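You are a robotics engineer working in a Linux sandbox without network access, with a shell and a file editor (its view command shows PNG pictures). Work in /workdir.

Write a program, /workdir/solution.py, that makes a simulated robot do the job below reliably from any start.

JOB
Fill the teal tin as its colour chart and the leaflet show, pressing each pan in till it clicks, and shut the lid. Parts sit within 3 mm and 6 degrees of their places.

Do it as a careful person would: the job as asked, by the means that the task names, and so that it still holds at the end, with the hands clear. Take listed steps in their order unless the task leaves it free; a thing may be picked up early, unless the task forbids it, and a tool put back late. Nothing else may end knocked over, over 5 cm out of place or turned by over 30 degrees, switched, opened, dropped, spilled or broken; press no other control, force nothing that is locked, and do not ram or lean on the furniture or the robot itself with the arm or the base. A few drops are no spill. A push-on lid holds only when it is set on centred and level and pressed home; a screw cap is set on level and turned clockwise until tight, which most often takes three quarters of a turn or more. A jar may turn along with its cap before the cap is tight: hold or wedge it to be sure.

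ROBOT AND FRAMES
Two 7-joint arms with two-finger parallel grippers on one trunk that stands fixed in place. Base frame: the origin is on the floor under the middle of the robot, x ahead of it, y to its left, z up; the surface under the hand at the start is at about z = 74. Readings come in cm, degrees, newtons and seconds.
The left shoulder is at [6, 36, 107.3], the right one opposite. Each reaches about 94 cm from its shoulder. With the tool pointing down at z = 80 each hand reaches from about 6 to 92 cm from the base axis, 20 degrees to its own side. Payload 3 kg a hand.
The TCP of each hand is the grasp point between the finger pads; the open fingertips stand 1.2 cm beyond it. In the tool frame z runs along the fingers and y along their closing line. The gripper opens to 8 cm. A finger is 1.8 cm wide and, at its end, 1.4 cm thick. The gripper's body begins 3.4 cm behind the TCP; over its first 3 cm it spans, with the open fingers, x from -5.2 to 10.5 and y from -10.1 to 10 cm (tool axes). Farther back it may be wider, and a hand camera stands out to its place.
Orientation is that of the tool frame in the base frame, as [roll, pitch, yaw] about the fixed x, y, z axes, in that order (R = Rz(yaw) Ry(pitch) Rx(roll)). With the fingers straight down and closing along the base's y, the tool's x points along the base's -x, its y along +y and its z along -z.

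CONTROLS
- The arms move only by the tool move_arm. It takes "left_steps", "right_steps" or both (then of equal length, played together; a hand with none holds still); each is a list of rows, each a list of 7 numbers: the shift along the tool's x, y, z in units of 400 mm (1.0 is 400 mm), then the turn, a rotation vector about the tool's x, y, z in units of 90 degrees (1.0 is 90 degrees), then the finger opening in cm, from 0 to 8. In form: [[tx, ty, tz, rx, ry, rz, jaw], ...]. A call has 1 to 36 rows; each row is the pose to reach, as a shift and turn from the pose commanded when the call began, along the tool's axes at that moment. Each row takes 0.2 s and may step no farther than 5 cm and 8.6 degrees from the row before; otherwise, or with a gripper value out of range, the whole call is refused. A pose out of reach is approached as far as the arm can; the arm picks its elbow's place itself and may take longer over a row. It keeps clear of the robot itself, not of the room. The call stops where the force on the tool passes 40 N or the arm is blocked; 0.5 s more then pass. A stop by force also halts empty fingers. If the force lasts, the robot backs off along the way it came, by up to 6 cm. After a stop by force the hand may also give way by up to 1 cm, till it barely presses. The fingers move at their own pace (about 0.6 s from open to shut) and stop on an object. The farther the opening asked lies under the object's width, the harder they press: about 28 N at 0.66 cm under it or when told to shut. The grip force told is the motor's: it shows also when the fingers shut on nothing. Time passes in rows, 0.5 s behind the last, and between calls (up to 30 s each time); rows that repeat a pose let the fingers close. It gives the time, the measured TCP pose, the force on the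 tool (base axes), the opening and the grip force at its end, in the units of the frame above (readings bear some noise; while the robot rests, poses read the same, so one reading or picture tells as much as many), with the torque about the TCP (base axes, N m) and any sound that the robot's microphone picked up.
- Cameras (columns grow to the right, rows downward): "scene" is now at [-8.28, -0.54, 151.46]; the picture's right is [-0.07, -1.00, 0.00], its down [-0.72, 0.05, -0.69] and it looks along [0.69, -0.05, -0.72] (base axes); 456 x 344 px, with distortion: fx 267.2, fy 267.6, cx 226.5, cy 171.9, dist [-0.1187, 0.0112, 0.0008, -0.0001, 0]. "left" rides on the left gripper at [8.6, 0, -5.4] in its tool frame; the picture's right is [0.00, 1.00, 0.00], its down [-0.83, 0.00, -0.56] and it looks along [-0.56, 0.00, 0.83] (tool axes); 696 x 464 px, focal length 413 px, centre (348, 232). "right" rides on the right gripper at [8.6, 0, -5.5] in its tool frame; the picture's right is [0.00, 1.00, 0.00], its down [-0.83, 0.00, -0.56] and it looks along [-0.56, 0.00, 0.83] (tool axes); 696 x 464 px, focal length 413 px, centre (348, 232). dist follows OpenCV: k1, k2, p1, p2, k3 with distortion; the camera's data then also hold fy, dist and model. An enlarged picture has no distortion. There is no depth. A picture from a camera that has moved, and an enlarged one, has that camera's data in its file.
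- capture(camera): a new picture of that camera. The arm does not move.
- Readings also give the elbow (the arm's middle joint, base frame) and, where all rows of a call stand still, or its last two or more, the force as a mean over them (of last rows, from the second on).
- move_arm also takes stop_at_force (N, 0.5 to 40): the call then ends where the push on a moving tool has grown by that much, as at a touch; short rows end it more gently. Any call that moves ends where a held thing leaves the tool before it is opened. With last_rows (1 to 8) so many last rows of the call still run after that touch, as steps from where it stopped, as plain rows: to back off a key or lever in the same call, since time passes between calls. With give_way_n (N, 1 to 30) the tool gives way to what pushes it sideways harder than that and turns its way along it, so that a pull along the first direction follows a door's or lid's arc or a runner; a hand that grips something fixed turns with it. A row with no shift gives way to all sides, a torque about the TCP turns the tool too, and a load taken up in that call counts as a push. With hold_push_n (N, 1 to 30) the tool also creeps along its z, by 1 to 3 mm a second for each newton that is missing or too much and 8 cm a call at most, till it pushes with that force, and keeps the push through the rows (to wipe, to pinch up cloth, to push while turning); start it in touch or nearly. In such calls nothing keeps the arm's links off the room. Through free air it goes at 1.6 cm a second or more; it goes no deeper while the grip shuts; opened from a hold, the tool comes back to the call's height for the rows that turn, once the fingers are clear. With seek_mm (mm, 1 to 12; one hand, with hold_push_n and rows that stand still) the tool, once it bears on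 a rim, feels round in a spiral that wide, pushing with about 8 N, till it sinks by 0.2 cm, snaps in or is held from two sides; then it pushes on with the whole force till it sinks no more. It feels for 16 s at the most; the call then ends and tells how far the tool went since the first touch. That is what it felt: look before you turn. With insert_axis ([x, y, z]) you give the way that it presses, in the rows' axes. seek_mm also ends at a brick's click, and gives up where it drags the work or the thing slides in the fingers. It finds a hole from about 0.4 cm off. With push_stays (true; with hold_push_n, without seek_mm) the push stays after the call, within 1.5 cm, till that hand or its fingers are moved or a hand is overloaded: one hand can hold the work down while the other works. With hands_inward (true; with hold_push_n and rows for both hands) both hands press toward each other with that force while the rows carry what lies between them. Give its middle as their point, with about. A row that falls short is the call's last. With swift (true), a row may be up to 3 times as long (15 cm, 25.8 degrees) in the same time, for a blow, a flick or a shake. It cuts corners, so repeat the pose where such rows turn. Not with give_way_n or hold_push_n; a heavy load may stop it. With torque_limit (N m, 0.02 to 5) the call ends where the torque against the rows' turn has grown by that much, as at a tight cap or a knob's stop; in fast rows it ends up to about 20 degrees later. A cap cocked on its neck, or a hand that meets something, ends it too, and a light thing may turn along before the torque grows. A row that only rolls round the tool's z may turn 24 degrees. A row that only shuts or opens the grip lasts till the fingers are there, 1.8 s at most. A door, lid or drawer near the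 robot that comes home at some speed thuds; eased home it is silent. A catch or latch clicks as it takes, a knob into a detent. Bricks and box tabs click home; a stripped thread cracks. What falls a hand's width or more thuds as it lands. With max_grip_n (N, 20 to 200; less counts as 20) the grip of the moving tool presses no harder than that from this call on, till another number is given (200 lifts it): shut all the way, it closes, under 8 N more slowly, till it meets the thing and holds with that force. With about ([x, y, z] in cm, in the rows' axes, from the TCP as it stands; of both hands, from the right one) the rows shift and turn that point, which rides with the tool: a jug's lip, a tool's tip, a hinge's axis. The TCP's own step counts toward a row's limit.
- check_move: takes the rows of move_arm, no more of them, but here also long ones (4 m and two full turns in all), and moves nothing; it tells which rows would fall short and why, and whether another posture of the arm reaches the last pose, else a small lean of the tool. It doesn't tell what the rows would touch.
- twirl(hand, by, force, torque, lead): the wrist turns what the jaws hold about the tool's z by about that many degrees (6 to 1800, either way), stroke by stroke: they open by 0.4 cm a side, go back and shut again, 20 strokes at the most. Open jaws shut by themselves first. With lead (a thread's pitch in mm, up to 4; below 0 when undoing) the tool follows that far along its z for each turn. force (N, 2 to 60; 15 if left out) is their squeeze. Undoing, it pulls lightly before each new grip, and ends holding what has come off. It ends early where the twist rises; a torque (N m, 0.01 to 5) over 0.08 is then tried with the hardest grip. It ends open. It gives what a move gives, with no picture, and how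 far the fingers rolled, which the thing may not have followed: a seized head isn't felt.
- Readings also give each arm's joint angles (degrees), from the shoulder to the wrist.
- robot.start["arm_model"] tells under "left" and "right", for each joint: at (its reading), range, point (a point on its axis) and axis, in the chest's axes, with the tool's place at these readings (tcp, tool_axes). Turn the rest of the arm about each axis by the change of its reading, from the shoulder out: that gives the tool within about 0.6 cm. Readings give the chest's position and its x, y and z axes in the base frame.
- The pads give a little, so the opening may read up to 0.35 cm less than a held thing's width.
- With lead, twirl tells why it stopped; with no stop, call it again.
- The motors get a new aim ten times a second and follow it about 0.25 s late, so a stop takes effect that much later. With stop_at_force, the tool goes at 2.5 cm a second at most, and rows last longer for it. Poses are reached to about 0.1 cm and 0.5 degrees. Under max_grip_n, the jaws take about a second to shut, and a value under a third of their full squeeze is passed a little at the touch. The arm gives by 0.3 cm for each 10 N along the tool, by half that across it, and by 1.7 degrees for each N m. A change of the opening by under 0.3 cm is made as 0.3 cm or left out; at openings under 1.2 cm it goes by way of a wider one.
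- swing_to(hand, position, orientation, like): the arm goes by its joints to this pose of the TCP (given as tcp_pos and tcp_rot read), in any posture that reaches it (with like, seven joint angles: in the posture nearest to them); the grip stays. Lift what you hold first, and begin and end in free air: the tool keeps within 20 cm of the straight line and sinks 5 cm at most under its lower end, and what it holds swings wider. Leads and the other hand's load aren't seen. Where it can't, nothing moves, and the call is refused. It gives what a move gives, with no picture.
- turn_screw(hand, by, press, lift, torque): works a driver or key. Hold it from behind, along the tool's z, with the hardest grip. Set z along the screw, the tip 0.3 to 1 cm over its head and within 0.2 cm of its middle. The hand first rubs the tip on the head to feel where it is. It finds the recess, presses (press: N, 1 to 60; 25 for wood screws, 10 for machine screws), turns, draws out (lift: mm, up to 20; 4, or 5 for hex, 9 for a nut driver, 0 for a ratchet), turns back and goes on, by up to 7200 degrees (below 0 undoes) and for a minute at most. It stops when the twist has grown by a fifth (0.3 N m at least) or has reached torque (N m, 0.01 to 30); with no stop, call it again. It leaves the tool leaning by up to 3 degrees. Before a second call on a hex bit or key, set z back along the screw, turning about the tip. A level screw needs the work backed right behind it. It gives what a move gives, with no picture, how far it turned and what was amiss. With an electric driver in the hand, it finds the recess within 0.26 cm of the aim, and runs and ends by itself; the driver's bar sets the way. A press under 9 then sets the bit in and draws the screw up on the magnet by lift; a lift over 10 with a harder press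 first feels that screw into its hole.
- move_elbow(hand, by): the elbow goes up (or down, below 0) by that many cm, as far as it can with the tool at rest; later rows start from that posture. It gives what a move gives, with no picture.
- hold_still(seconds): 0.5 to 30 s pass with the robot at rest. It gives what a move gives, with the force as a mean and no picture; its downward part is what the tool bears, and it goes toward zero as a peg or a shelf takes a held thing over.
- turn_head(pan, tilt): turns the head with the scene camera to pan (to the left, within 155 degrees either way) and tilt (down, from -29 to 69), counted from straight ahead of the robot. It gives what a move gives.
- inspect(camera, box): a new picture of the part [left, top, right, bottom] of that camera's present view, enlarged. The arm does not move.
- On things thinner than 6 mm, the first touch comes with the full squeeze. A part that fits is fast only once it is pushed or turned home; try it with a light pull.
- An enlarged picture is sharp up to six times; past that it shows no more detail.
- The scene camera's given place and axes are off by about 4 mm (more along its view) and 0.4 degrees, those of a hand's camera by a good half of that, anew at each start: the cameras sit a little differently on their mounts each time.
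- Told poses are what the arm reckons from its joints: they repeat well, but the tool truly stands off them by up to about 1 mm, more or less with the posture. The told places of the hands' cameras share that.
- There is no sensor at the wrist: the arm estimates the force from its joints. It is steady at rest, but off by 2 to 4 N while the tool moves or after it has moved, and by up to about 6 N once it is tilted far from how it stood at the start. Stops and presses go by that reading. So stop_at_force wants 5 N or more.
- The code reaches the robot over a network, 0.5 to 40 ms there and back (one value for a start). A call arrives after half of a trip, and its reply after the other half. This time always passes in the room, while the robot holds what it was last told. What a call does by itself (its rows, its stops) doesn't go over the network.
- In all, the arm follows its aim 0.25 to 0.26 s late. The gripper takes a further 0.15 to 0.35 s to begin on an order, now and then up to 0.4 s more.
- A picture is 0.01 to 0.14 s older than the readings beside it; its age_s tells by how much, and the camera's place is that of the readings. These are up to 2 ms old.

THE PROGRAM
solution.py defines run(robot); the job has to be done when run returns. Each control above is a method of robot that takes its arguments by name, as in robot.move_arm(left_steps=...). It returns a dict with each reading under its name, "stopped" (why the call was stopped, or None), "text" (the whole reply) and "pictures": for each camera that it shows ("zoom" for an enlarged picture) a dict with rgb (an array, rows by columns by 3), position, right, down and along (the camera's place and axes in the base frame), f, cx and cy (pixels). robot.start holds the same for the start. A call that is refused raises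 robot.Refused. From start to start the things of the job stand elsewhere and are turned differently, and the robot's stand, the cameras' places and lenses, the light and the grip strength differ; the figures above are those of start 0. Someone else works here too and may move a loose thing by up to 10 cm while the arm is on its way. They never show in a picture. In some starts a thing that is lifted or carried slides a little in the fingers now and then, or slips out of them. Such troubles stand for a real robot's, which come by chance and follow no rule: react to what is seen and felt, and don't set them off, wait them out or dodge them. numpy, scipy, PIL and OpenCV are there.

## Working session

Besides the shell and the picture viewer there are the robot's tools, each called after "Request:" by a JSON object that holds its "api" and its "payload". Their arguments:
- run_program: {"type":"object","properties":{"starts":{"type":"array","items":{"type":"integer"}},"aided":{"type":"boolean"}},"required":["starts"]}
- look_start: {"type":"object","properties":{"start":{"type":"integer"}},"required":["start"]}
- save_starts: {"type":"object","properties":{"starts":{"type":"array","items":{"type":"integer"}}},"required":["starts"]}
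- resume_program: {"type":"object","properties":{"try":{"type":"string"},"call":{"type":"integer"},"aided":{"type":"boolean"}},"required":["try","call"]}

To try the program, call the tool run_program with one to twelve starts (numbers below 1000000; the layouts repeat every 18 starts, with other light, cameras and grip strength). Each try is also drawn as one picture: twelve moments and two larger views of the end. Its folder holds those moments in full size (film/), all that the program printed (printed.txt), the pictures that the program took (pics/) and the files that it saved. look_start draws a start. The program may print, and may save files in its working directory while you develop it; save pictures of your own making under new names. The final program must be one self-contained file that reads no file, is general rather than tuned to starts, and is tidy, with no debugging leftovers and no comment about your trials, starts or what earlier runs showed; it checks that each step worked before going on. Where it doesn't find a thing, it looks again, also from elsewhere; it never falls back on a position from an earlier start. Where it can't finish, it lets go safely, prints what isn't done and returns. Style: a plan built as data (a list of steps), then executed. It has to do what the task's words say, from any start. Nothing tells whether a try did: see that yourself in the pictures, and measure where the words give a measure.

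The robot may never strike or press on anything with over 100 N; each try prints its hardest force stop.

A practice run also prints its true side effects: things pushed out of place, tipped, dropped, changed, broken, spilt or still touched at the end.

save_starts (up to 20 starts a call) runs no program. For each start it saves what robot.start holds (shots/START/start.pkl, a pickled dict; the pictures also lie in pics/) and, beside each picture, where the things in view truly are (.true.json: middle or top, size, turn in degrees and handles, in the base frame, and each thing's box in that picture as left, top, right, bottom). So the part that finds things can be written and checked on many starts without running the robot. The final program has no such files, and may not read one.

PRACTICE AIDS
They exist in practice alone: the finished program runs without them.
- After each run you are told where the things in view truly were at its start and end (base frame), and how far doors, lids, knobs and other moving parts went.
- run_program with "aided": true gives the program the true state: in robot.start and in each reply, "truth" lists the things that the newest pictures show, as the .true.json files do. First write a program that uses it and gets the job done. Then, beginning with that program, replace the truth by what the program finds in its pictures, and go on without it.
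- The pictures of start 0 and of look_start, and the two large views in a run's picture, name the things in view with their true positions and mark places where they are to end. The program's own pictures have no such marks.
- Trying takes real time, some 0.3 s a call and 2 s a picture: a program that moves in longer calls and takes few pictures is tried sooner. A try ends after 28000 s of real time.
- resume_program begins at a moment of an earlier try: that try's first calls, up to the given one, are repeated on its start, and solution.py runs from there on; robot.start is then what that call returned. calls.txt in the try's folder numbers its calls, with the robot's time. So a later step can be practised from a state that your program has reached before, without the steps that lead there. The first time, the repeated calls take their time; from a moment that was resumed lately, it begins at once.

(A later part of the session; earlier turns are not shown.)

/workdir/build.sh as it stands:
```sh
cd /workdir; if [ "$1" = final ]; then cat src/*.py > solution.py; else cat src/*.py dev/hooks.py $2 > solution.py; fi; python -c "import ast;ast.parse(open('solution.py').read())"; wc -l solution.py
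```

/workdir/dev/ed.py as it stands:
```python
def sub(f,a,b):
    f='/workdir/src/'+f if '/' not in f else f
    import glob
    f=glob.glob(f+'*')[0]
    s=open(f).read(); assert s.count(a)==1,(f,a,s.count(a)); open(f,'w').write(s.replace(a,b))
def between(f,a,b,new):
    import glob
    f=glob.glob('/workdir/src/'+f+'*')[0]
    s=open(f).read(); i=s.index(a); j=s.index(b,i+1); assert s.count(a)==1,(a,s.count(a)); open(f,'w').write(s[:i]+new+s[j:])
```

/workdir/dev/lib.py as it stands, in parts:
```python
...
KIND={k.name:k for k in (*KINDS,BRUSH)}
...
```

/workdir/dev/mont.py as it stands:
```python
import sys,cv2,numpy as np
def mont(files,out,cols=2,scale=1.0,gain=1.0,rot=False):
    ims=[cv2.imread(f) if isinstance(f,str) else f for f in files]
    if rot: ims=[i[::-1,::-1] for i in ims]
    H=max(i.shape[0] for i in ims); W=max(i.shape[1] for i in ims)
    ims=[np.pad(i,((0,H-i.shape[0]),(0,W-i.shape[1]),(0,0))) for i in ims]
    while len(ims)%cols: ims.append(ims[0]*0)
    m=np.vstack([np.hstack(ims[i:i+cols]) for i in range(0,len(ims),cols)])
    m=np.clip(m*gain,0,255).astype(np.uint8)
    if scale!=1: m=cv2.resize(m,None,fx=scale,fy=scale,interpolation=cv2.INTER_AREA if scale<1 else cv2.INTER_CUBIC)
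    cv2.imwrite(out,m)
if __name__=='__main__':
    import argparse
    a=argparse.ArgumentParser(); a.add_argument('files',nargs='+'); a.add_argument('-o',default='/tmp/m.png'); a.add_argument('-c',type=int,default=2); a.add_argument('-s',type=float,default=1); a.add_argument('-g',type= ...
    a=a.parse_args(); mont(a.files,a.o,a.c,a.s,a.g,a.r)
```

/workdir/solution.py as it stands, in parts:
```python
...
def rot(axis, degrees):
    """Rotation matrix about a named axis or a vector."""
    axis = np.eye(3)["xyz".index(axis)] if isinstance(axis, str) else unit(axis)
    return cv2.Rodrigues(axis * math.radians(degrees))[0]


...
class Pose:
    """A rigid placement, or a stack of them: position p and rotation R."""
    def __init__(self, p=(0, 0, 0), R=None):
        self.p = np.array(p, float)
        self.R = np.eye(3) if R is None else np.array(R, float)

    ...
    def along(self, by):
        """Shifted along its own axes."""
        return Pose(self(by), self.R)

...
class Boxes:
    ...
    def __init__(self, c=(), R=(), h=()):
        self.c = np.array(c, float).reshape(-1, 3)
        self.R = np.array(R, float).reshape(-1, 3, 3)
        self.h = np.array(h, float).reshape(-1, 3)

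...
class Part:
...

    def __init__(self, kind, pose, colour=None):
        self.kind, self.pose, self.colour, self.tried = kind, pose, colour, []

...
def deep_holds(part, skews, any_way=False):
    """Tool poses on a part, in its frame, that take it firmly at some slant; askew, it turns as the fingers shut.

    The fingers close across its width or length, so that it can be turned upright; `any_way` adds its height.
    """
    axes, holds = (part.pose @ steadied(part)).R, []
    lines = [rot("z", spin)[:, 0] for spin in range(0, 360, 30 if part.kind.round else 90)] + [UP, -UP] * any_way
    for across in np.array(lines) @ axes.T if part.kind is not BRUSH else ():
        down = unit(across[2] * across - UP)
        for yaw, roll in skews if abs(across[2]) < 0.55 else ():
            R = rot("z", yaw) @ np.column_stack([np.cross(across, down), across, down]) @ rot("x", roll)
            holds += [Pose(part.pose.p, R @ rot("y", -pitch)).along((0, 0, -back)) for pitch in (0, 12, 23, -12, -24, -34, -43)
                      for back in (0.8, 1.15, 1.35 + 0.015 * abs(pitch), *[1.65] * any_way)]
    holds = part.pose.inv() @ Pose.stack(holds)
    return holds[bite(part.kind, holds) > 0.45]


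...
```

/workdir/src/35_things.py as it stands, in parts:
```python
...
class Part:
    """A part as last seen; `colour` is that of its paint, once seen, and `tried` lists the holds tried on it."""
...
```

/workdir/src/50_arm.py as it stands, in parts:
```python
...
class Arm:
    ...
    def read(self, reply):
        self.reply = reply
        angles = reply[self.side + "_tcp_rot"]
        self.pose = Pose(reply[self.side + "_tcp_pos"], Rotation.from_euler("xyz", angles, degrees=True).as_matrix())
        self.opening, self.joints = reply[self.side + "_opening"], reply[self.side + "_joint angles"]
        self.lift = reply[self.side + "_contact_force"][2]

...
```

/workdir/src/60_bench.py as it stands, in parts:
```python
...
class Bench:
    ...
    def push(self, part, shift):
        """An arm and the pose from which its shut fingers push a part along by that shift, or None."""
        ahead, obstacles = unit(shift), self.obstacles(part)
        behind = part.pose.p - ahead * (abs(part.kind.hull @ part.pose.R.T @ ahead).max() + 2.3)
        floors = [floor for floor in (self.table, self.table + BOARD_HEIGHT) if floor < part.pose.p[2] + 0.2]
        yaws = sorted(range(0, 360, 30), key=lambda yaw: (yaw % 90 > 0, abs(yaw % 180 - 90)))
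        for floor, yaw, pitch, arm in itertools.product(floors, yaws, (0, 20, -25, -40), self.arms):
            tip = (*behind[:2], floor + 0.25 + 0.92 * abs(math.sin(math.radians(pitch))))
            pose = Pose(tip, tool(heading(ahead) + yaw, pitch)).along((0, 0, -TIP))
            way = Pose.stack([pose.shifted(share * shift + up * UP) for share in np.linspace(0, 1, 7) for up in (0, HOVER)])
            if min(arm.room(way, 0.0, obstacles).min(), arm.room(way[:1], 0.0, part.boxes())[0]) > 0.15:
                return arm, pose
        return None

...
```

View /workdir/start0/pics/000_scene.png

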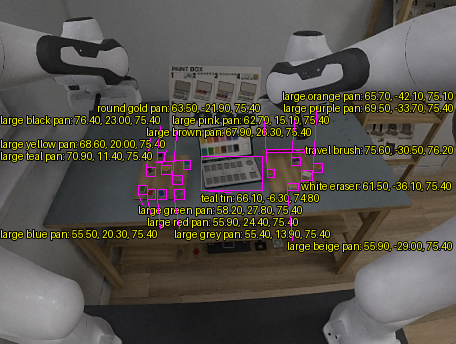

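```bash
cd /workdir; python - <<'E'
exec(open('dev/ed.py').read())
sub('60','floor + 0.25 + 0.92','floor + 0.35 + 0.92')
E
grep -n "Part(" src/*.py | cut -c1-140; ls runs/026_start2/pics | head -20; awk 'length>125{print FILENAME": "FNR": "length}' src/*.py
```

```text
src/42_parts.py:156:                                tries.append((fit.score, Part(kind, fit.pose)))
src/44_brush_chart.py:27:                        tries.append((fit.score + contrast, Part(BRUSH, fit.pose)))
src/60_bench.py:218:        holds = fine_holds(Part(well.kind, well.seat))
src/80_worker.py:192:        holds = fine_holds(Part(well.kind, well.seat))
000_left.json
000_left.png
000_right.json
000_right.png
000_scene.json
000_scene.png
002_zoom.json
002_zoom.png
003_zoom.json
003_zoom.png
005_zoom.json
005_zoom.png
006_zoom.json
006_zoom.png
012_scene.json
012_scene.png
013_zoom.json
013_zoom.png
014_zoom.json
014_zoom.png
src/60_bench.py: 69: 127
```

View /workdir/runs/026_start2/pics/014_zoom.png

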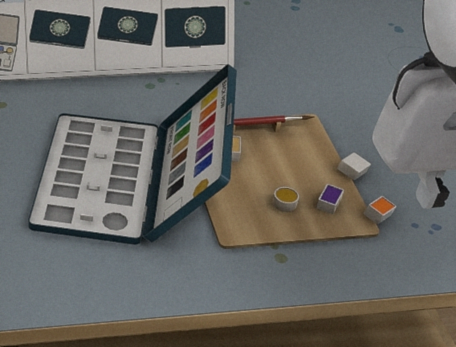

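```bash
cd /workdir; ls runs/026_start2/pics | sed -n 20,34p; ls pics | head -30
```

```text
014_zoom.png
015_zoom.json
015_zoom.png
017_zoom.json
017_zoom.png
018_zoom.json
018_zoom.png
021_zoom.json
021_zoom.png
026_zoom.json
026_zoom.png
027_zoom.json
027_zoom.png
028_zoom.json
028_zoom.png
```

```bash
cd /workdir; python -c "
from PIL import Image
im=Image.open('runs/026_start2/pics/015_zoom.png'); print(im.size); im.resize((im.width*2,im.height*2),Image.LANCZOS).save('/tmp/leaf_c9.png')"
```

```text
(456, 347)
```

View /tmp/leaf_c9.png

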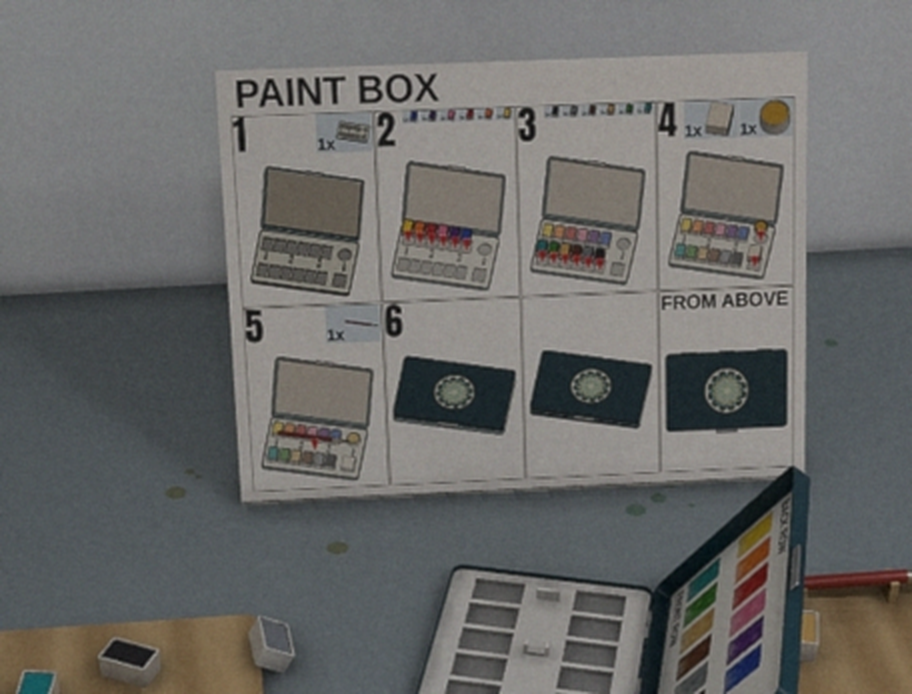

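```bash
cd /workdir; python - <<'E'
exec(open('dev/ed.py').read())
sub('35','''    def __init__(self, kind, pose, colour=None):
        self.kind, self.pose, self.colour, self.tried = kind, pose, colour, []''','''    def __init__(self, kind, pose):
        self.kind, self.pose, self.colour, self.tried = kind, pose, None, []''')
sub('60','''            holds += [Pose(part.pose.p, R @ rot("y", -pitch)).along((0, 0, -back)) for pitch in (0, 12, 23, -12, -24, -34, -43)
''','''            holds += [Pose(part.pose.p, R @ rot("y", -pitch)).along((0, 0, -back))
                      for pitch in (0, 12, 23, -12, -24, -34, -43)
''')
E
grep -n "Part(" dev/*.py | cut -c1-150 | head; sh build.sh final; python -m pyflakes solution.py 2>&1 | head
python - <<'E'
import ast,re,collections
s=open('/workdir/solution.py').read(); t=ast.parse(s)
names=[]
for n in ast.walk(t):
    if isinstance(n,(ast.FunctionDef,ast.ClassDef)): names.append(n.name)
    if isinstance(n,ast.Assign):
        for x in n.targets:
            for y in ast.walk(x):
                if isinstance(y,ast.Name): names.append(y.id)
                if isinstance(y,ast.Attribute): names.append(y.attr)
for n in sorted(set(names)):
    if len(re.findall(r'\b'+n+r'\b',s))<2: print('unused',n)
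E
```

```text
dev/lib.py:76:        b.parts=[Part(KIND[k],Pose(*p),c) for k,p,c in o['parts']]
dev/plansim.py:10:        q=Part({x.name:x for x in (*KINDS,BRUSH)}[k],Pose(*p)); q.name=n; b.parts.append(q)
2323 solution.py
python3.13: No module named pyflakes
unused __call__
unused __matmul__
```

```bash
cd /workdir; python - <<'E'
s=open('dev/lib.py').read()
s=s.replace("b.parts=[Part(KIND[k],Pose(*p),c) for k,p,c in o['parts']]","b.parts=[Part(KIND[k],Pose(*p)) for k,p,c in o['parts']]\n        for q,(k,p,c) in zip(b.parts,o['parts']): q.colour=c")
open('dev/lib.py','w').write(s)
E
sed -n 60,120p dev/hooks.py; cat dev/lib.py | head -90
```

```text
def _lg2(self,play):
    l=self.load; w=[w for w in self.tin.wells if not w.filled]; P=self.tin.pose.inv()@l.arm.pose@l.held
    if w: _log('RELEASE',w[0].name,P(l.part.kind.foot)-w[0].seat.p*(1,1,0),'yaw %.1f tilt %.1f'%(wrap(P.yaw,180),P.tilt),'held',l.held.p)
    return _lg(self,play)
Worker.let_go=_lg2
_fl=Arm.find_lens
def _fl2(self):
    r=_fl(self); _log('lens',self.side,r,self.lens); return r
Arm.find_lens=_fl2
class _Robot:
    def __init__(s,r): s._r=r; s.start=r.start; s.Refused=r.Refused
    def __getattr__(s,n):
        f=getattr(s._r,n)
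        def g(**k):
            r=f(**k); _G.calls+=1
            if n in('move_arm','move_elbow','swing_to'):
                h=k.get('hand') or ('left' if 'left_steps' in k else 'right')
                ex=[l[:150] for l in r['text'].split('\n') if l and not l.startswith(('left_','right_','chest','head','clock','left joints allow','right joints allow','stops so far')) and (n!='move_elbow' or 'out of reach' not in l)]
                _log('.',h[0],len(k[h+'_steps']) if n=='move_arm' else n,np.array(r[h+'_tcp_pos']),np.array(r[h+'_tcp_rot']).round(1),'F',np.array(r[h+'_contact_force']).round(0),'o',r[h+'_opening'],'t',r['clock'],'j',np.array(r[h+'_joint angles']).round(0).astype(int),'e',np.array(r[h+'_elbow']).round(0).astype(int),*ex)
            return r
        return g
_run=run; _wi=Worker.__init__
def _wi2(self,robot): _wi(self,robot); _G.worker=self
Worker.__init__=_wi2
_co=carry_out; _states={}
def _state(w):
    pk=lambda p:p and (p.p,p.R); b=w.bench
    return dict(table=b.table,boards=[pk(x) for x in b.boards],edge=pk(b.edge),leaflet=pk(b.leaflet),tin=pk(b.tin.pose),angle=b.tin.angle,rests=(b.rests.c,b.rests.R,b.rests.h),middle=w.middle,lens=[a.lens for a in w.arms],
      parts=[(p.kind.name,pk(p.pose),p.colour) for p in b.parts],wells=[(x.colour,x.filled) for x in b.tin.wells],arms=[(pk(a.pose),a.opening,a.jaw) for a in w.arms],calls=_G.calls)
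def carry_out(step,worker):
    _log('#### STEP',step.what); _states[step.what]=_state(worker); return _co(step,worker)
def run(robot):
    _G.t0=_time.time()
    try: _run(_Robot(robot))
    except Exception: _log(_tb.format_exc()); print(_tb.format_exc()[-900:])
    _states['end']=_state(_G.worker)
    _pickle.dump(dict(views=_G.views,cams=_cams,states=_states),open('dbg.pkl','wb')); print('calls',_G.calls,'real %.0f s'%(_time.time()-_G.t0))
import glob,pickle,json,sys,time
for _f in sorted(glob.glob('/workdir/src/*.py')): exec(compile(open(_f).read(),_f,'exec'))
sys.path.insert(0,'/workdir/dev')
from mont import mont
np.set_printoptions(precision=3,suppress=True,linewidth=170)
def loadpic(path):
    d=json.load(open(path[:-4]+'.json')); d['rgb']=cv2.imread(path)[...,::-1].copy(); return d
def draw(view,pts,img=None,col=(0,255,0),gain=1.4):
    if img is None: img=np.clip(view.rgb[...,::-1]*gain,0,255).astype(np.uint8).copy()
    for u,v in view.project(pts).reshape(-1,2):
        if 0<=u<img.shape[1] and 0<=v<img.shape[0]: cv2.circle(img,(int(u*16-8),int(v*16-8)),14,col,-1,cv2.LINE_AA,4)
    return img
def unpack(d):
    v=View(dict(position=d['p'],right=d['R'][:,0],down=d['R'][:,1],along=d['R'][:,2],f=d['f'][0],fy=d['f'][1],cx=d['centre'][0],cy=d['centre'][1],rgb=d['rgb']))
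    v.hidden=Boxes(*d['hid']); return v
def truthpose(t): return level(*t['centre'],t['yaw'])
def dataset():
    out={}
    for d in sorted(glob.glob('/workdir/runs/009_*')+glob.glob('/workdir/runs/010_*')+glob.glob('/workdir/runs/011_*')):
        s=int(d.split('start')[1]); o=pickle.load(open(d+'/out.pkl','rb'))
        for c in ('scene','left','right'):
            for t in json.load(open(f'/workdir/shots/{s%18}/pics/000_{c}.true.json'))['things']: o['truth'].setdefault(t['name'],t)
        o['scene']=[unpack(v) for v in o['scene']]; o['views']=[(a,b,k,[unpack(v) for v in vs]) for a,b,k,vs in o['views']]
        out[s%18]=o
    return dict(sorted(out.items()))
def stitch(vs):
    t=vs[1:]; c=t[0].centre; W,H=int(696+196*696/380),int(464+170*696/380)
    img=np.zeros((H,W,3),np.uint8)
    for v in t:
        d=c-v.centre; M=np.float32([[1,0,d[0]],[0,1,d[1]]])
        w=cv2.warpAffine(v.rgb,M,(W,H),flags=cv2.INTER_CUBIC,borderMode=cv2.BORDER_REPLICATE); m=cv2.warpAffine(np.ones(v.rgb.shape[:2],np.uint8),M,(W,H),flags=cv2.INTER_NEAREST)
        img[m>0]=w[m>0]
    return unpack(dict(p=t[0].camera.p,R=t[0].camera.R,f=t[0].f,centre=c,rgb=img,hid=(t[0].hidden.c,t[0].hidden.R,t[0].hidden.h)))
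def crop(v,point,r=60,k=3):
    u,w=np.clip(v.project(point),r,v.size-r).astype(int)
    return View(dict(position=v.eye,right=v.camera.R[:,0],down=v.camera.R[:,1],along=v.camera.R[:,2],f=v.f[0]*k,cx=(v.centre[0]-u+r)*k,cy=(v.centre[1]-w+r)*k,rgb=cv2.resize(v.rgb[w-r:w+r,u-r:u+r],None,fx=k,fy=k,interpolation=cv2.INTER_CUBIC)))
def plan_view(b,extra=(),k=7,centre=None,size=(62,90)):
    c=np.mean([x.p for x in b.boards],0) if centre is None else centre
    img=np.full((int(size[0]*k),int(size[1]*k),3),255,np.uint8)
    px=lambda P:np.column_stack([(c[1]+size[1]/2-P[:,1])*k,(c[0]+size[0]*0.55-P[:,0])*k]).astype(np.int32)
    def boxes(B,col):
        for cc,R,h in zip(B.c,B.R,B.h):
            P=cc+(np.array(list(itertools.product((-1,1),repeat=3)))*h)@R.T; cv2.polylines(img,[cv2.convexHull(px(P))],True,col,1,cv2.LINE_AA)
    boxes(b.board_boxes(),(0,140,200)); boxes(b.fixtures(),(150,150,150)); boxes(b.tin.boxes(),(130,130,0)); boxes(b.loose(),(0,0,0))
    for p in b.parts: cv2.putText(img,getattr(p,'name','').replace('large ','')[:4]+(' %d'%p.pose.tilt if p.pose.tilt>3 else ''),tuple(map(int,px(p.pose.p[None])[0]+(-12,-12))),0,0.4,(0,0,200))
    for a in b.arms: cv2.circle(img,tuple(map(int,px(a.shoulder[None])[0])),int(79.4*k),(0,200,0),1)
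    cv2.polylines(img,[px(b.edge(np.array([(0,-60,0),(0,60,0.)])))],False,(0,0,0),1)
    for B in extra: boxes(B,(255,0,255))
    return img
KIND={k.name:k for k in (*KINDS,BRUSH)}
class Run:
    def __init__(s,pat):
        s.d=sorted(glob.glob('/workdir/runs/'+pat))[-1]; s.g=pickle.load(open(s.d+'/dbg.pkl','rb')); s.fits=s.g['views']
        s.files=dict(zip([int(l.split()[0]) for l in open(s.d+'/calls.txt') if 'inspect' in l],sorted(glob.glob(s.d+'/pics/*_zoom.png'),key=lambda f:int(f.split('/')[-1].split('_')[0]))))
    def view(s,n,hidden=None):
        v=View(loadpic(s.files[n])); p,R,tp,tR,o,side=s.g['cams'][n]; v.camera=Pose(p,R); v.tool=Pose(tp,tR); v.opening=o; v.side=side; v.n=n
        v.hidden=Boxes(*hidden) if hidden else fingers(o).grown(0.08).at(v.tool); return v
    def case(s,f):
        who,c,ns,hs,name,p0,p1,filled=f
        thing=KIND.get(name) or Tin()
        if name=='tin':
            for w,x in zip(thing.wells,filled): w.filled=x
        return thing,[s.view(n,h) for n,h in zip(ns,hs)],Pose(*p0),Pose(*p1)
    def at(s,n,who=None): return [s.case(f) for f in s.fits if f[2][-1]==n and who in (None,f[0])]
    def show(s,n,who=None,gain=1.3):
        img=None
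        for (t,vs,p0,p1) in s.at(n,who):
            v=vs[-1]; P=t.edges(p1,v).at(p1).points; img=draw(v,P[v.sees(P)],img,(0,255,0) if not isinstance(t,Tin) else (0,0,255),gain)
        return img if img is not None else draw(s.view(n),np.zeros((0,3)),gain=gain)
    def bench(s,key,L=None):
        o=s.g['states'][key]; L=int(s.d.split('start')[1])%18
        class R_: pass
        r=R_(); r.start=pickle.load(open(f'/workdir/shots/{L}/start.pkl','rb')); arms=[Arm(r,x) for x in ('left','right')]
        for a,(p,op,jaw) in zip(arms,o['arms']): a.pose,a.opening,a.jaw=Pose(*p),op,jaw
        b=Bench(arms,o['table']); b.boards=[Pose(*x) for x in o['boards']]; b.edge=Pose(*o['edge']); b.walls=BEYOND_TABLE.at(b.edge); b.leaflet=o['leaflet'] and Pose(*o['leaflet']); b.tin.pose=Pose(*o['tin']); b.tin.angle=o['angle']; b.rests=Boxes(*o['rests'])
        b.parts=[Part(KIND[k],Pose(*p)) for k,p,c in o['parts']]
        for q,(k,p,c) in zip(b.parts,o['parts']): q.colour=c
        for w,(c,f) in zip(b.tin.wells,o['wells']): w.colour,w.filled=c,f
        return b
```

Request:
{"api": "run_program", "payload": {"starts": [76,77,78,79,80,81,82,83,84,85]}}

```text
start 76: the program ran to its end; ended at 278 s after 239 calls; force stops 0; side effects: none; picture: runs/027_start76/film.png
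truly, at the start (base frame, cm): teal tin middle [62.3, -4.2, 74.8], turned -89.0 degrees; white eraser middle [60.0, -35.7, 75.4], turned -7.0 degrees; travel brush middle [70.6, -30.5, 76.2], turned -90.0 degrees; large green pan middle [52.3, 20.3, 75.4], turned -167.0 degrees; large red pan middle [66.1, 20.9, 75.4], turned -53.0 degrees; large grey pan middle [69.3, 13.3, 75.4], turned 2.0 degrees; large blue pan middle [61.6, 28.7, 75.4], turned -169.0 degrees; large yellow pan middle [51.5, 8.5, 74.8], turned 53.0 degrees; large brown pan middle [61.1, 14.5, 75.4], turned -4.0 degrees; large pink pan middle [71.0, 26.1, 75.4], turned 18.0 degrees; large black pan middle [65.4, 14.3, 75.4], turned 180.0 degrees; large teal pan middle [58.0, 19.7, 75.4], turned -124.0 degrees; large purple pan middle [51.0, -22.7, 75.4], turned 32.0 degrees; large beige pan middle [54.9, -34.8, 75.4], turned 55.0 degrees; large orange pan middle [53.5, -39.9, 75.4], turned 5.0 degrees; round gold pan middle [64.1, -30.0, 75.4], turned 155.0 degrees
truly, at the end (base frame, cm): teal tin middle [62.3, -4.2, 74.8], turned -89.0 degrees; white eraser middle [60.0, -35.7, 75.4], turned -7.0 degrees; travel brush middle [70.6, -30.5, 76.2], turned -90.0 degrees; large green pan middle [52.3, 20.3, 75.4], turned -167.0 degrees; large red pan middle [66.1, 20.9, 75.4], turned -53.0 degrees; large grey pan middle [69.3, 13.3, 75.4], turned 2.0 degrees; large blue pan middle [61.6, 28.7, 75.4], turned -169.0 degrees; large yellow pan middle [65.6, 5.1, 75.1], turned 91.0 degrees; large brown pan middle [61.1, 14.5, 75.4], turned -4.0 degrees; large pink pan middle [71.0, 26.1, 75.4], turned 18.0 degrees; large black pan middle [65.4, 14.3, 75.4], turned 180.0 degrees; large teal pan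 middle [58.0, 19.7, 75.4], turned -124.0 degrees; large purple pan middle [51.0, -22.7, 75.4], turned 32.0 degrees; large beige pan middle [54.9, -34.8, 75.4], turned 55.0 degrees; large orange pan middle [53.5, -39.9, 75.4], turned 5.0 degrees; round gold pan middle [64.1, -30.0, 75.4], turned 155.0 degrees
set in the back row, pan 2: the pan is not where it was
set in the back row, pan 2: the pan is not where it was
set in the back row, pan 2: the pan is not where it was
set in the back row, pan 2: the pan is not where it was
set in the back row, pan 2: the pan is not where it was
set in the back row, pan 2: the pan is not where it was
set in the back row, pan 2: the pan is not where it was
set in the back row, pan 2: the pan is not where it was
set in the back row, pan 2: the pan is not where it was
set in the back row, pan 2: the pan is not where it was
Not done: set in the back row, pan 2; press in the back row, pan 2; set in the back row, pan 3; press in the back row, pan 3; set in the back row, pan 4; press in the back row, pan 4; set in the back row, pan 5; press in the back row, pan 5; set in the back row, pan 6; press in the back row, pan 6; set in the front row, pan 1; press in the front row, pan 1; set in the front row, pan 2; press in the front row, pan 2; set in the front row, pan 3; press in the front row, pan 3; set in the front row, pan 4; press in the front row, pan 4; set in the front row, pan 5; press in the front row, pan 5; set in the front row, pan 6; press in the front row, pan 6; set in the eraser; set in the round pan; press in the round pan; set in the brush; find the filled tin; lower the lid; press the lid shut

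start 77: the program ran to its end; ended at 932 s after 672 calls; force stops 0; side effects: none; picture: runs/027_start77/film.png
truly, at the start (base frame, cm): teal tin middle [66.2, -11.7, 74.8], turned 4.0 degrees; white eraser middle [64.2, -38.0, 75.4], turned -55.0 degrees; travel brush middle [75.6, -35.5, 76.2], turned -90.0 degrees; large green pan middle [66.3, 8.7, 75.4], turned -77.0 degrees; large red pan middle [69.4, 15.7, 75.4], turned 89.0 degrees; large grey pan middle [58.1, 9.5, 75.4], turned 27.0 degrees; large blue pan middle [66.7, 23.3, 75.4], turned -168.0 degrees; large yellow pan middle [64.8, 4.7, 75.4], turned 99.0 degrees; large brown pan middle [75.9, 5.2, 75.4], turned -132.0 degrees; large pink pan middle [57.8, 24.4, 75.4], turned -126.0 degrees; large black pan middle [60.6, 14.9, 75.4], turned 134.0 degrees; large teal pan middle [71.3, 4.2, 75.3], turned -8.0 degrees; large purple pan middle [61.8, -28.2, 75.4], turned -45.0 degrees; large beige pan middle [57.8, -35.5, 75.4], turned -86.0 degrees; large orange pan middle [65.5, -47.4, 74.8], turned -87.0 degrees; round gold pan middle [70.7, -30.7, 75.4], turned -96.0 degrees
truly, at the end (base frame, cm): teal tin middle [67.1, -15.3, 74.8], turned 5.0 degrees; white eraser middle [75.8, -18.1, 75.1], turned 5.0 degrees; travel brush middle [67.1, -15.3, 75.5], turned 5.0 degrees; large green pan middle [60.9, -19.4, 75.1], turned 5.0 degrees; large red pan middle [63.0, -12.2, 75.1], turned 5.0 degrees; large grey pan middle [69.0, -18.7, 75.1], turned -175.0 degrees; large blue pan middle [71.0, -11.5, 75.1], turned -175.0 degrees; large yellow pan middle [57.6, -12.7, 75.1], turned -175.0 degrees; large brown pan middle [66.3, -18.9, 75.1], turned 5.0 degrees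; large pink pan middle [65.7, -11.9, 75.1], turned 6.0 degrees; large black pan middle [71.7, -18.4, 75.1], turned -175.0 degrees; large teal pan middle [58.2, -19.6, 75.1], turned 5.0 degrees; large purple pan middle [68.4, -11.7, 75.1], turned 5.0 degrees; large beige pan middle [63.6, -19.2, 75.1], turned 6.0 degrees; large orange pan middle [60.3, -12.4, 75.1], turned 6.0 degrees; round gold pan middle [75.2, -11.1, 75.1], turned -2.0 degrees
The tin is filled and shut.

start 78: the program ran to its end; ended at 806 s after 645 calls; force stops 0; side effects: none; picture: runs/027_start78/film.png
truly, at the start (base frame, cm): teal tin middle [75.6, -15.6, 74.8], turned -99.0 degrees; white eraser middle [68.1, -51.2, 75.2], turned -143.0 degrees; travel brush middle [80.6, -40.5, 76.2], turned -90.0 degrees; large green pan middle [71.1, 16.9, 75.4], turned -58.0 degrees; large red pan middle [63.1, 11.3, 75.4], turned 25.0 degrees; large grey pan middle [61.6, -1.2, 75.2], turned 34.0 degrees; large blue pan middle [71.8, 8.2, 75.4], turned 18.0 degrees; large yellow pan middle [64.1, 5.1, 75.4], turned 62.0 degrees; large brown pan middle [77.0, 16.9, 75.4], turned 63.0 degrees; large pink pan middle [76.7, 2.0, 75.4], turned 120.0 degrees; large black pan middle [81.8, 9.2, 75.4], turned 6.0 degrees; large teal pan middle [76.2, 11.5, 75.4], turned 14.0 degrees; large purple pan middle [66.1, -32.2, 75.4], turned 72.0 degrees; large beige pan middle [61.0, -37.1, 75.4], turned 80.0 degrees; large orange pan middle [61.7, -52.3, 74.8], turned 79.0 degrees; round gold pan middle [74.5, -39.3, 75.4], turned 2.0 degrees
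truly, at the end (base frame, cm): teal tin middle [73.4, -15.3, 74.8], turned -99.0 degrees; white eraser middle [68.6, -23.1, 75.1], turned 81.0 degrees; travel brush middle [73.4, -15.2, 75.5], turned -99.0 degrees; large green pan middle [71.0, -8.3, 75.1], turned -99.0 degrees; large red pan middle [77.5, -12.0, 75.1], turned -99.0 degrees; large grey pan middle [69.7, -16.3, 75.1], turned -98.0 degrees; large blue pan middle [76.2, -20.0, 75.1], turned -100.0 degrees; large yellow pan middle [78.3, -6.7, 75.1], turned -99.0 degrees; large brown pan middle [70.1, -13.6, 75.1], turned -98.0 degrees; large pink pan middle [77.0, -14.7, 75.1], turned 82.0 degrees; large black pan middle [69.3, -19.0, 75.1], turned -98.0 degrees; large teal pan middle [71.4, -5.6, 75.1], turned 81.0 degrees; large purple pan middle [76.6, -17.4, 75.1], turned 81.0 degrees; large beige pan middle [70.5, -11.0, 75.1], turned 82.0 degrees; large orange pan middle [77.9, -9.4, 75.1], turned 81.0 degrees; round gold pan middle [75.6, -24.2, 75.1], turned -93.0 degrees
set in the back row, pan 1: the pan is not where it was
set in the eraser: the eraser has shifted in the fingers
The tin is filled and shut.

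start 79: the program ran to its end; ended at 660 s after 528 calls; force stops 0; side effects: none; picture: runs/027_start79/film.png
truly, at the start (base frame, cm): teal tin middle [57.3, -15.5, 74.8], turned -90.0 degrees; white eraser middle [58.0, -42.3, 75.4], turned -42.0 degrees; travel brush middle [65.6, -40.5, 76.2], turned -90.0 degrees; large green pan middle [48.2, 16.6, 75.4], turned -86.0 degrees; large red pan middle [55.8, 8.3, 75.4], turned 49.0 degrees; large grey pan middle [50.5, 7.2, 75.4], turned 101.0 degrees; large blue pan middle [62.4, 12.3, 75.4], turned 66.0 degrees; large yellow pan middle [59.9, -1.3, 75.1], turned 73.0 degrees; large brown pan middle [56.1, 3.3, 75.4], turned -86.0 degrees; large pink pan middle [64.6, 18.8, 75.4], turned 131.0 degrees; large black pan middle [62.0, 7.4, 75.4], turned -88.0 degrees; large teal pan middle [64.1, 3.3, 75.4], turned -83.0 degrees; large purple pan middle [50.9, -35.7, 75.4], turned -45.0 degrees; large beige pan middle [50.9, -41.3, 75.4], turned -34.0 degrees; large orange pan middle [43.8, -48.6, 75.3], turned 79.0 degrees; round gold pan middle [59.9, -30.1, 75.3], turned -128.0 degrees
truly, at the end (base frame, cm): teal tin middle [57.6, -15.3, 74.8], turned -90.0 degrees; white eraser middle [54.0, -23.8, 75.1], turned -89.0 degrees; travel brush middle [57.6, -15.3, 75.5], turned -90.0 degrees; large green pan middle [54.0, -8.8, 75.1], turned -90.0 degrees; large red pan middle [61.1, -11.5, 75.1], turned -91.0 degrees; large grey pan middle [54.1, -16.9, 75.1], turned 90.0 degrees; large blue pan middle [61.1, -19.6, 75.1], turned -89.0 degrees; large yellow pan middle [61.0, -6.1, 75.1], turned -90.0 degrees; large brown pan middle [54.1, -14.2, 75.1], turned -89.0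 degrees; large pink pan middle [61.1, -14.2, 75.1], turned -89.0 degrees; large black pan middle [54.1, -19.6, 75.1], turned -90.0 degrees; large teal pan middle [54.0, -6.1, 75.1], turned 90.0 degrees; large purple pan middle [61.1, -16.9, 75.1], turned -89.0 degrees; large beige pan middle [54.1, -11.5, 75.1], turned -90.0 degrees; large orange pan middle [61.0, -8.8, 75.1], turned 90.0 degrees; round gold pan middle [61.1, -23.8, 75.1], turned 175.0 degrees
The tin is filled and shut.

start 80: the program ran to its end; ended at 834 s after 658 calls; force stops 0; side effects: none; picture: runs/027_start80/film.png
truly, at the start (base frame, cm): teal tin middle [67.3, -5.5, 74.8], turned -90.0 degrees; white eraser middle [67.8, -40.9, 75.3], turned 13.0 degrees; travel brush middle [75.6, -30.5, 76.2], turned -90.0 degrees; large green pan middle [55.3, 28.1, 75.4], turned 47.0 degrees; large red pan middle [60.8, 20.3, 75.4], turned -100.0 degrees; large grey pan middle [56.3, 8.6, 75.2], turned 25.0 degrees; large blue pan middle [61.0, 25.5, 75.4], turned -60.0 degrees; large yellow pan middle [68.2, 27.3, 75.4], turned -144.0 degrees; large brown pan middle [66.6, 14.8, 75.4], turned 81.0 degrees; large pink pan middle [73.5, 19.2, 75.4], turned -119.0 degrees; large black pan middle [59.0, 15.7, 75.4], turned 102.0 degrees; large teal pan middle [72.0, 12.4, 75.4], turned 113.0 degrees; large purple pan middle [57.4, -30.6, 75.4], turned 167.0 degrees; large beige pan middle [70.8, -20.1, 75.3], turned -112.0 degrees; large orange pan middle [60.6, -39.3, 75.4], turned 98.0 degrees; round gold pan middle [69.5, -29.5, 75.4], turned -7.0 degrees
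truly, at the end (base frame, cm): teal tin middle [68.5, -4.9, 74.8], turned -92.0 degrees; white eraser middle [64.7, -13.3, 75.1], turned -92.0 degrees; travel brush middle [68.5, -4.9, 75.5], turned -92.0 degrees; large green pan middle [65.2, 1.7, 75.1], turned 88.0 degrees; large red pan middle [72.1, -1.2, 75.1], turned -92.0 degrees; large grey pan middle [64.9, -6.4, 75.1], turned 87.0 degrees; large blue pan middle [71.8, -9.3, 75.1], turned -91.0 degrees; large yellow pan middle [72.3, 4.2, 75.1], turned -92.0 degrees; large brown pan middle [65.0, -3.7, 75.1], turned 88.0 degrees; large pink pan middle [72.0, -3.9, 75.1], turned -92.0 degrees; large black pan middle [64.8, -9.1, 75.1], turned 88.0 degrees; large teal pan middle [65.3, 4.4, 75.1], turned 88.0 degrees; large purple pan middle [71.9, -6.6, 75.1], turned 88.0 degrees; large beige pan middle [65.1, -1.0, 75.1], turned 89.0 degrees; large orange pan middle [72.2, 1.5, 75.1], turned 88.0 degrees; round gold pan middle [71.7, -13.5, 75.1], turned -120.0 degrees
set in the back row, pan 6: the pan is not where it was
press the lid shut: the lid does not click shut
press the lid shut: the lid does not click shut
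press the lid shut: the lid does not click shut
press the lid shut: the lid does not click shut
press the lid shut: the lid does not click shut
press the lid shut: the lid does not click shut
press the lid shut: the lid does not click shut
press the lid shut: the lid does not click shut
press the lid shut: the lid does not click shut
press the lid shut: the lid does not click shut
Not done: press the lid shut

start 81: the program ran to its end; ended at 630 s after 518 calls; force stops 0; side effects: none; picture: runs/027_start81/film.png
truly, at the start (base frame, cm): teal tin middle [62.3, -10.5, 74.8], turned -90.0 degrees; white eraser middle [56.9, -40.2, 75.4], turned 19.0 degrees; travel brush middle [67.8, -34.4, 76.2], turned -87.0 degrees; large green pan middle [52.5, 22.9, 75.4], turned 121.0 degrees; large red pan middle [55.3, 12.1, 75.4], turned 87.0 degrees; large grey pan middle [52.3, 2.6, 74.8], turned 93.0 degrees; large blue pan middle [55.1, 17.7, 75.4], turned -166.0 degrees; large yellow pan middle [64.8, 13.5, 75.4], turned -96.0 degrees; large brown pan middle [61.1, 4.0, 74.8], turned 43.0 degrees; large pink pan middle [70.2, 23.8, 75.4], turned 83.0 degrees; large black pan middle [71.7, 16.0, 75.4], turned -90.0 degrees; large teal pan middle [58.8, 23.8, 75.4], turned -165.0 degrees; large purple pan middle [59.0, -26.1, 75.4], turned -5.0 degrees; large beige pan middle [53.7, -32.8, 75.4], turned -16.0 degrees; large orange pan middle [64.3, -42.4, 75.4], turned 75.0 degrees; round gold pan middle [63.6, -27.6, 75.4], turned -102.0 degrees
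truly, at the end (base frame, cm): teal tin middle [62.7, -10.3, 74.8], turned -90.0 degrees; white eraser middle [59.2, -18.8, 75.1], turned -90.0 degrees; travel brush middle [62.8, -10.3, 75.5], turned -91.0 degrees; large green pan middle [59.3, -3.7, 75.1], turned -90.0 degrees; large red pan middle [66.3, -6.5, 75.1], turned -90.0 degrees; large grey pan middle [59.2, -11.8, 75.1], turned 89.0 degrees; large blue pan middle [66.2, -14.6, 75.1], turned 89.0 degrees; large yellow pan middle [66.3, -1.1, 75.1], turned -91.0 degrees; large brown pan middle [59.3, -9.1, 75.1], turned -90.0 degrees; large pink pan middle [66.3, -9.2, 75.1], turned 90.0 degrees; large black pan middle [59.2, -14.5, 75.1], turned -90.0 degrees; large teal pan middle [59.3, -1.0, 75.1], turned -91.0 degrees; large purple pan middle [66.2, -11.9, 75.1], turned -90.0 degrees; large beige pan middle [59.3, -6.4, 75.1], turned -90.0 degrees; large orange pan middle [66.3, -3.8, 75.1], turned 90.0 degrees; round gold pan middle [66.2, -18.8, 75.1], turned -79.0 degrees
set in the brush: the brush has not dropped into its place
set in the brush: the brush has not dropped into its place
set in the brush: the brush has not dropped into its place
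The tin is filled and shut.

start 82: the program ran to its end; ended at 755 s after 579 calls; force stops 0; side effects: none; picture: runs/027_start82/film.png
truly, at the start (base frame, cm): teal tin middle [70.0, -6.5, 74.8], turned -97.0 degrees; white eraser middle [63.8, -35.5, 75.4], turned -150.0 degrees; travel brush middle [75.6, -30.5, 76.2], turned -90.0 degrees; large green pan middle [60.0, 9.7, 75.4], turned -12.0 degrees; large red pan middle [65.6, 16.6, 75.4], turned -95.0 degrees; large grey pan middle [56.0, 12.5, 75.4], turned 174.0 degrees; large blue pan middle [56.0, 26.0, 75.4], turned 64.0 degrees; large yellow pan middle [69.1, 21.5, 75.4], turned -134.0 degrees; large brown pan middle [66.3, 12.9, 75.4], turned -86.0 degrees; large pink pan middle [75.0, 23.2, 75.4], turned 6.0 degrees; large black pan middle [67.8, 8.5, 75.2], turned 69.0 degrees; large teal pan middle [76.7, 15.1, 75.4], turned 33.0 degrees; large purple pan middle [70.5, -26.1, 75.4], turned 130.0 degrees; large beige pan middle [69.1, -34.0, 75.4], turned 106.0 degrees; large orange pan middle [54.0, -39.3, 75.4], turned 48.0 degrees; round gold pan middle [63.3, -25.6, 75.4], turned 24.0 degrees
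truly, at the end (base frame, cm): teal tin middle [70.7, -6.3, 74.8], turned -98.0 degrees; white eraser middle [66.0, -14.2, 75.1], turned 81.0 degrees; travel brush middle [70.7, -6.3, 75.5], turned -98.0 degrees; large green pan middle [68.2, 0.7, 75.1], turned 82.0 degrees; large red pan middle [74.7, -3.0, 75.1], turned -98.0 degrees; large grey pan middle [67.0, -7.4, 75.1], turned 82.0 degrees; large blue pan middle [73.5, -11.0, 75.1], turned 82.0 degrees; large yellow pan middle [75.5, 2.3, 75.1], turned -98.0 degrees; large brown pan middle [67.4, -4.7, 75.1], turned -98.0 degrees; large pink pan middle [74.3, -5.7, 75.1], turned -98.0 degrees; large black pan middle [66.6, -10.0, 75.1], turned -98.0 degrees; large teal pan middle [68.5, 3.3, 75.1], turned 82.0 degrees; large purple pan middle [73.9, -8.4, 75.1], turned 82.0 degrees; large beige pan middle [67.8, -2.0, 75.1], turned 82.0 degrees; large orange pan middle [75.1, -0.3, 75.1], turned 82.0 degrees; round gold pan middle [72.9, -15.2, 75.1], turned -96.0 degrees
set in the front row, pan 6: the pan is not where it was
The tin is filled and shut.

start 83: the program ran to its end; ended at 656 s after 543 calls; force stops 0; side effects: none; picture: runs/027_start83/film.png
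truly, at the start (base frame, cm): teal tin middle [69.7, -15.6, 74.8], turned -94.0 degrees; white eraser middle [67.6, -48.0, 75.4], turned -150.0 degrees; travel brush middle [75.6, -40.5, 76.2], turned -90.0 degrees; large green pan middle [58.1, 16.0, 75.4], turned -83.0 degrees; large red pan middle [60.8, 8.8, 75.4], turned 84.0 degrees; large grey pan middle [58.9, 2.8, 75.4], turned -85.0 degrees; large blue pan middle [62.6, 17.3, 75.4], turned 20.0 degrees; large yellow pan middle [65.3, -0.9, 75.2], turned 84.0 degrees; large brown pan middle [68.0, 15.8, 75.4], turned 74.0 degrees; large pink pan middle [57.9, -2.3, 75.1], turned 150.0 degrees; large black pan middle [74.5, 10.3, 75.4], turned -85.0 degrees; large teal pan middle [72.3, 0.9, 75.4], turned -81.0 degrees; large purple pan middle [59.4, -35.9, 75.4], turned 67.0 degrees; large beige pan middle [57.8, -40.5, 75.4], turned -86.0 degrees; large orange pan middle [60.5, -51.2, 75.2], turned 77.0 degrees; round gold pan middle [65.5, -34.2, 75.4], turned -171.0 degrees
truly, at the end (base frame, cm): teal tin middle [70.0, -15.4, 74.8], turned -94.0 degrees; white eraser middle [65.8, -23.7, 75.1], turned 85.0 degrees; travel brush middle [70.1, -15.3, 75.5], turned -94.0 degrees; large green pan middle [67.1, -8.7, 75.1], turned -94.0 degrees; large red pan middle [73.8, -11.9, 75.1], turned 85.0 degrees; large grey pan middle [66.4, -16.7, 75.1], turned -95.0 degrees; large blue pan middle [73.2, -20.0, 75.1], turned -94.0 degrees; large yellow pan middle [74.2, -6.5, 75.1], turned 86.0 degrees; large brown pan middle [66.6, -14.0, 75.1], turned 86.0 degrees; large pink pan middle [73.6, -14.6, 75.1], turned 86.0 degrees; large black pan middle [66.2, -19.4, 75.1], turned -95.0 degrees; large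 teal pan middle [67.3, -6.0, 75.1], turned -95.0 degrees; large purple pan middle [73.4, -17.3, 75.1], turned 86.0 degrees; large beige pan middle [66.8, -11.3, 75.1], turned -95.0 degrees; large orange pan middle [74.0, -9.2, 75.1], turned 86.0 degrees; round gold pan middle [72.9, -24.2, 75.1], turned 155.0 degrees
set in the back row, pan 1: the pan is not where it was
The tin is filled and shut.

start 84: the program ran to its end; ended at 749 s after 585 calls; force stops 0; side effects: none; picture: runs/027_start84/film.png
truly, at the start (base frame, cm): teal tin middle [76.3, -15.9, 74.8], turned -88.0 degrees; white eraser middle [67.7, -49.9, 75.4], turned -71.0 degrees; travel brush middle [80.0, -39.8, 76.2], turned -88.0 degrees; large green pan middle [65.6, 16.2, 75.4], turned -139.0 degrees; large red pan middle [65.8, 7.8, 75.4], turned -179.0 degrees; large grey pan middle [63.3, 2.9, 75.4], turned -88.0 degrees; large blue pan middle [80.1, 9.4, 75.4], turned -92.0 degrees; large yellow pan middle [77.2, 16.5, 75.4], turned -96.0 degrees; large brown pan middle [74.3, 4.7, 75.4], turned -108.0 degrees; large pink pan middle [60.1, 17.3, 75.4], turned 78.0 degrees; large black pan middle [67.4, -0.3, 75.4], turned -1.0 degrees; large teal pan middle [81.7, 1.2, 75.4], turned -24.0 degrees; large purple pan middle [64.6, -28.3, 75.1], turned 95.0 degrees; large beige pan middle [66.3, -39.6, 75.4], turned 145.0 degrees; large orange pan middle [61.0, -51.6, 75.2], turned -148.0 degrees; round gold pan middle [71.8, -38.6, 75.4], turned 129.0 degrees
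truly, at the end (base frame, cm): teal tin middle [72.2, -15.6, 74.8], turned -96.0 degrees; white eraser middle [68.0, -23.8, 75.1], turned -94.0 degrees; travel brush middle [72.2, -15.6, 75.5], turned -96.0 degrees; large green pan middle [69.4, -8.8, 75.1], turned -94.0 degrees; large red pan middle [76.1, -12.2, 75.1], turned 84.0 degrees; large grey pan middle [68.6, -16.9, 75.1], turned -96.0 degrees; large blue pan middle [75.3, -20.3, 75.1], turned -95.0 degrees; large yellow pan middle [76.6, -6.8, 75.1], turned -96.0 degrees; large brown pan middle [68.9, -14.2, 75.1], turned -95.0 degrees; large pink pan middle [75.8, -14.9, 75.1], turned -96.0 degrees; large black pan middle [68.3, -19.6, 75.1], turned -95.0 degrees; large teal pan middle [69.6, -6.1, 75.1], turned 84.0 degrees; large purple pan middle [75.6, -17.6, 75.1], turned 84.0 degrees; large beige pan middle [69.1, -11.5, 75.1], turned 84.0 degrees; large orange pan middle [76.3, -9.5, 75.1], turned -96.0 degrees; round gold pan middle [74.9, -24.4, 75.1], turned 37.0 degrees
set in the eraser: the tin has moved under the hand
The tin is filled and shut.

start 85: the program ran to its end; ended at 944 s after 703 calls; force stops 0; side effects: none; picture: runs/027_start85/film.png
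truly, at the start (base frame, cm): teal tin middle [75.0, -2.0, 74.8], turned -92.0 degrees; white eraser middle [69.4, -33.6, 75.4], turned 14.0 degrees; travel brush middle [80.6, -25.5, 76.2], turned -90.0 degrees; large green pan middle [61.9, 32.1, 75.4], turned -123.0 degrees; large red pan middle [75.6, 14.5, 75.4], turned -179.0 degrees; large grey pan middle [60.9, 18.7, 75.4], turned -166.0 degrees; large blue pan middle [71.4, 30.8, 75.4], turned -84.0 degrees; large yellow pan middle [75.5, 25.7, 75.4], turned -19.0 degrees; large brown pan middle [67.4, 14.6, 75.4], turned -115.0 degrees; large pink pan middle [80.2, 31.8, 75.4], turned 0.0 degrees; large black pan middle [80.4, 22.2, 75.4], turned -46.0 degrees; large teal pan middle [61.3, 13.2, 75.1], turned -75.0 degrees; large purple pan middle [68.6, -24.5, 75.4], turned -144.0 degrees; large beige pan middle [76.5, -25.2, 75.4], turned -132.0 degrees; large orange pan middle [64.1, -33.6, 75.4], turned -93.0 degrees; round gold pan middle [63.1, -27.6, 75.4], turned -74.0 degrees
truly, at the end (base frame, cm): teal tin middle [72.5, -1.3, 74.8], turned -100.0 degrees; white eraser middle [67.7, -9.1, 75.1], turned -100.0 degrees; travel brush middle [72.5, -1.2, 75.5], turned -100.0 degrees; large green pan middle [70.2, 5.7, 75.1], turned -99.0 degrees; large red pan middle [76.6, 1.9, 75.1], turned -100.0 degrees; large grey pan middle [68.8, -2.3, 75.1], turned -100.0 degrees; large blue pan middle [75.3, -6.1, 75.1], turned -100.0 degrees; large yellow pan middle [77.5, 7.2, 75.1], turned 80.0 degrees; large brown pan middle [69.3, 0.4, 75.1], turned -99.0 degrees; large pink pan middle [76.2, -0.8, 75.1], turned 80.0 degrees; large black pan middle [68.4, -5.0, 75.1], turned 81.0 degrees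; large teal pan middle [70.6, 8.3, 75.1], turned -100.0 degrees; large purple pan middle [75.7, -3.5, 75.1], turned 80.0 degrees; large beige pan middle [69.7, 3.0, 75.1], turned 81.0 degrees; large orange pan middle [77.1, 4.5, 75.1], turned 81.0 degrees; round gold pan middle [74.6, -10.3, 75.1], turned 162.0 degrees
bring the tin within reach: the fingers have met the tin
bring the tin within reach: the fingers have met the tin
set in the back row, pan 1: the pan is not where it was
press the lid shut: the lid does not click shut
press the lid shut: the lid does not click shut
press the lid shut: the lid does not click shut
press the lid shut: the lid does not click shut
press the lid shut: the lid does not click shut
press the lid shut: the lid does not click shut
press the lid shut: the lid does not click shut
press the lid shut: the lid does not click shut
press the lid shut: the lid does not click shut
press the lid shut: the lid does not click shut
Not done: press the lid shut
```

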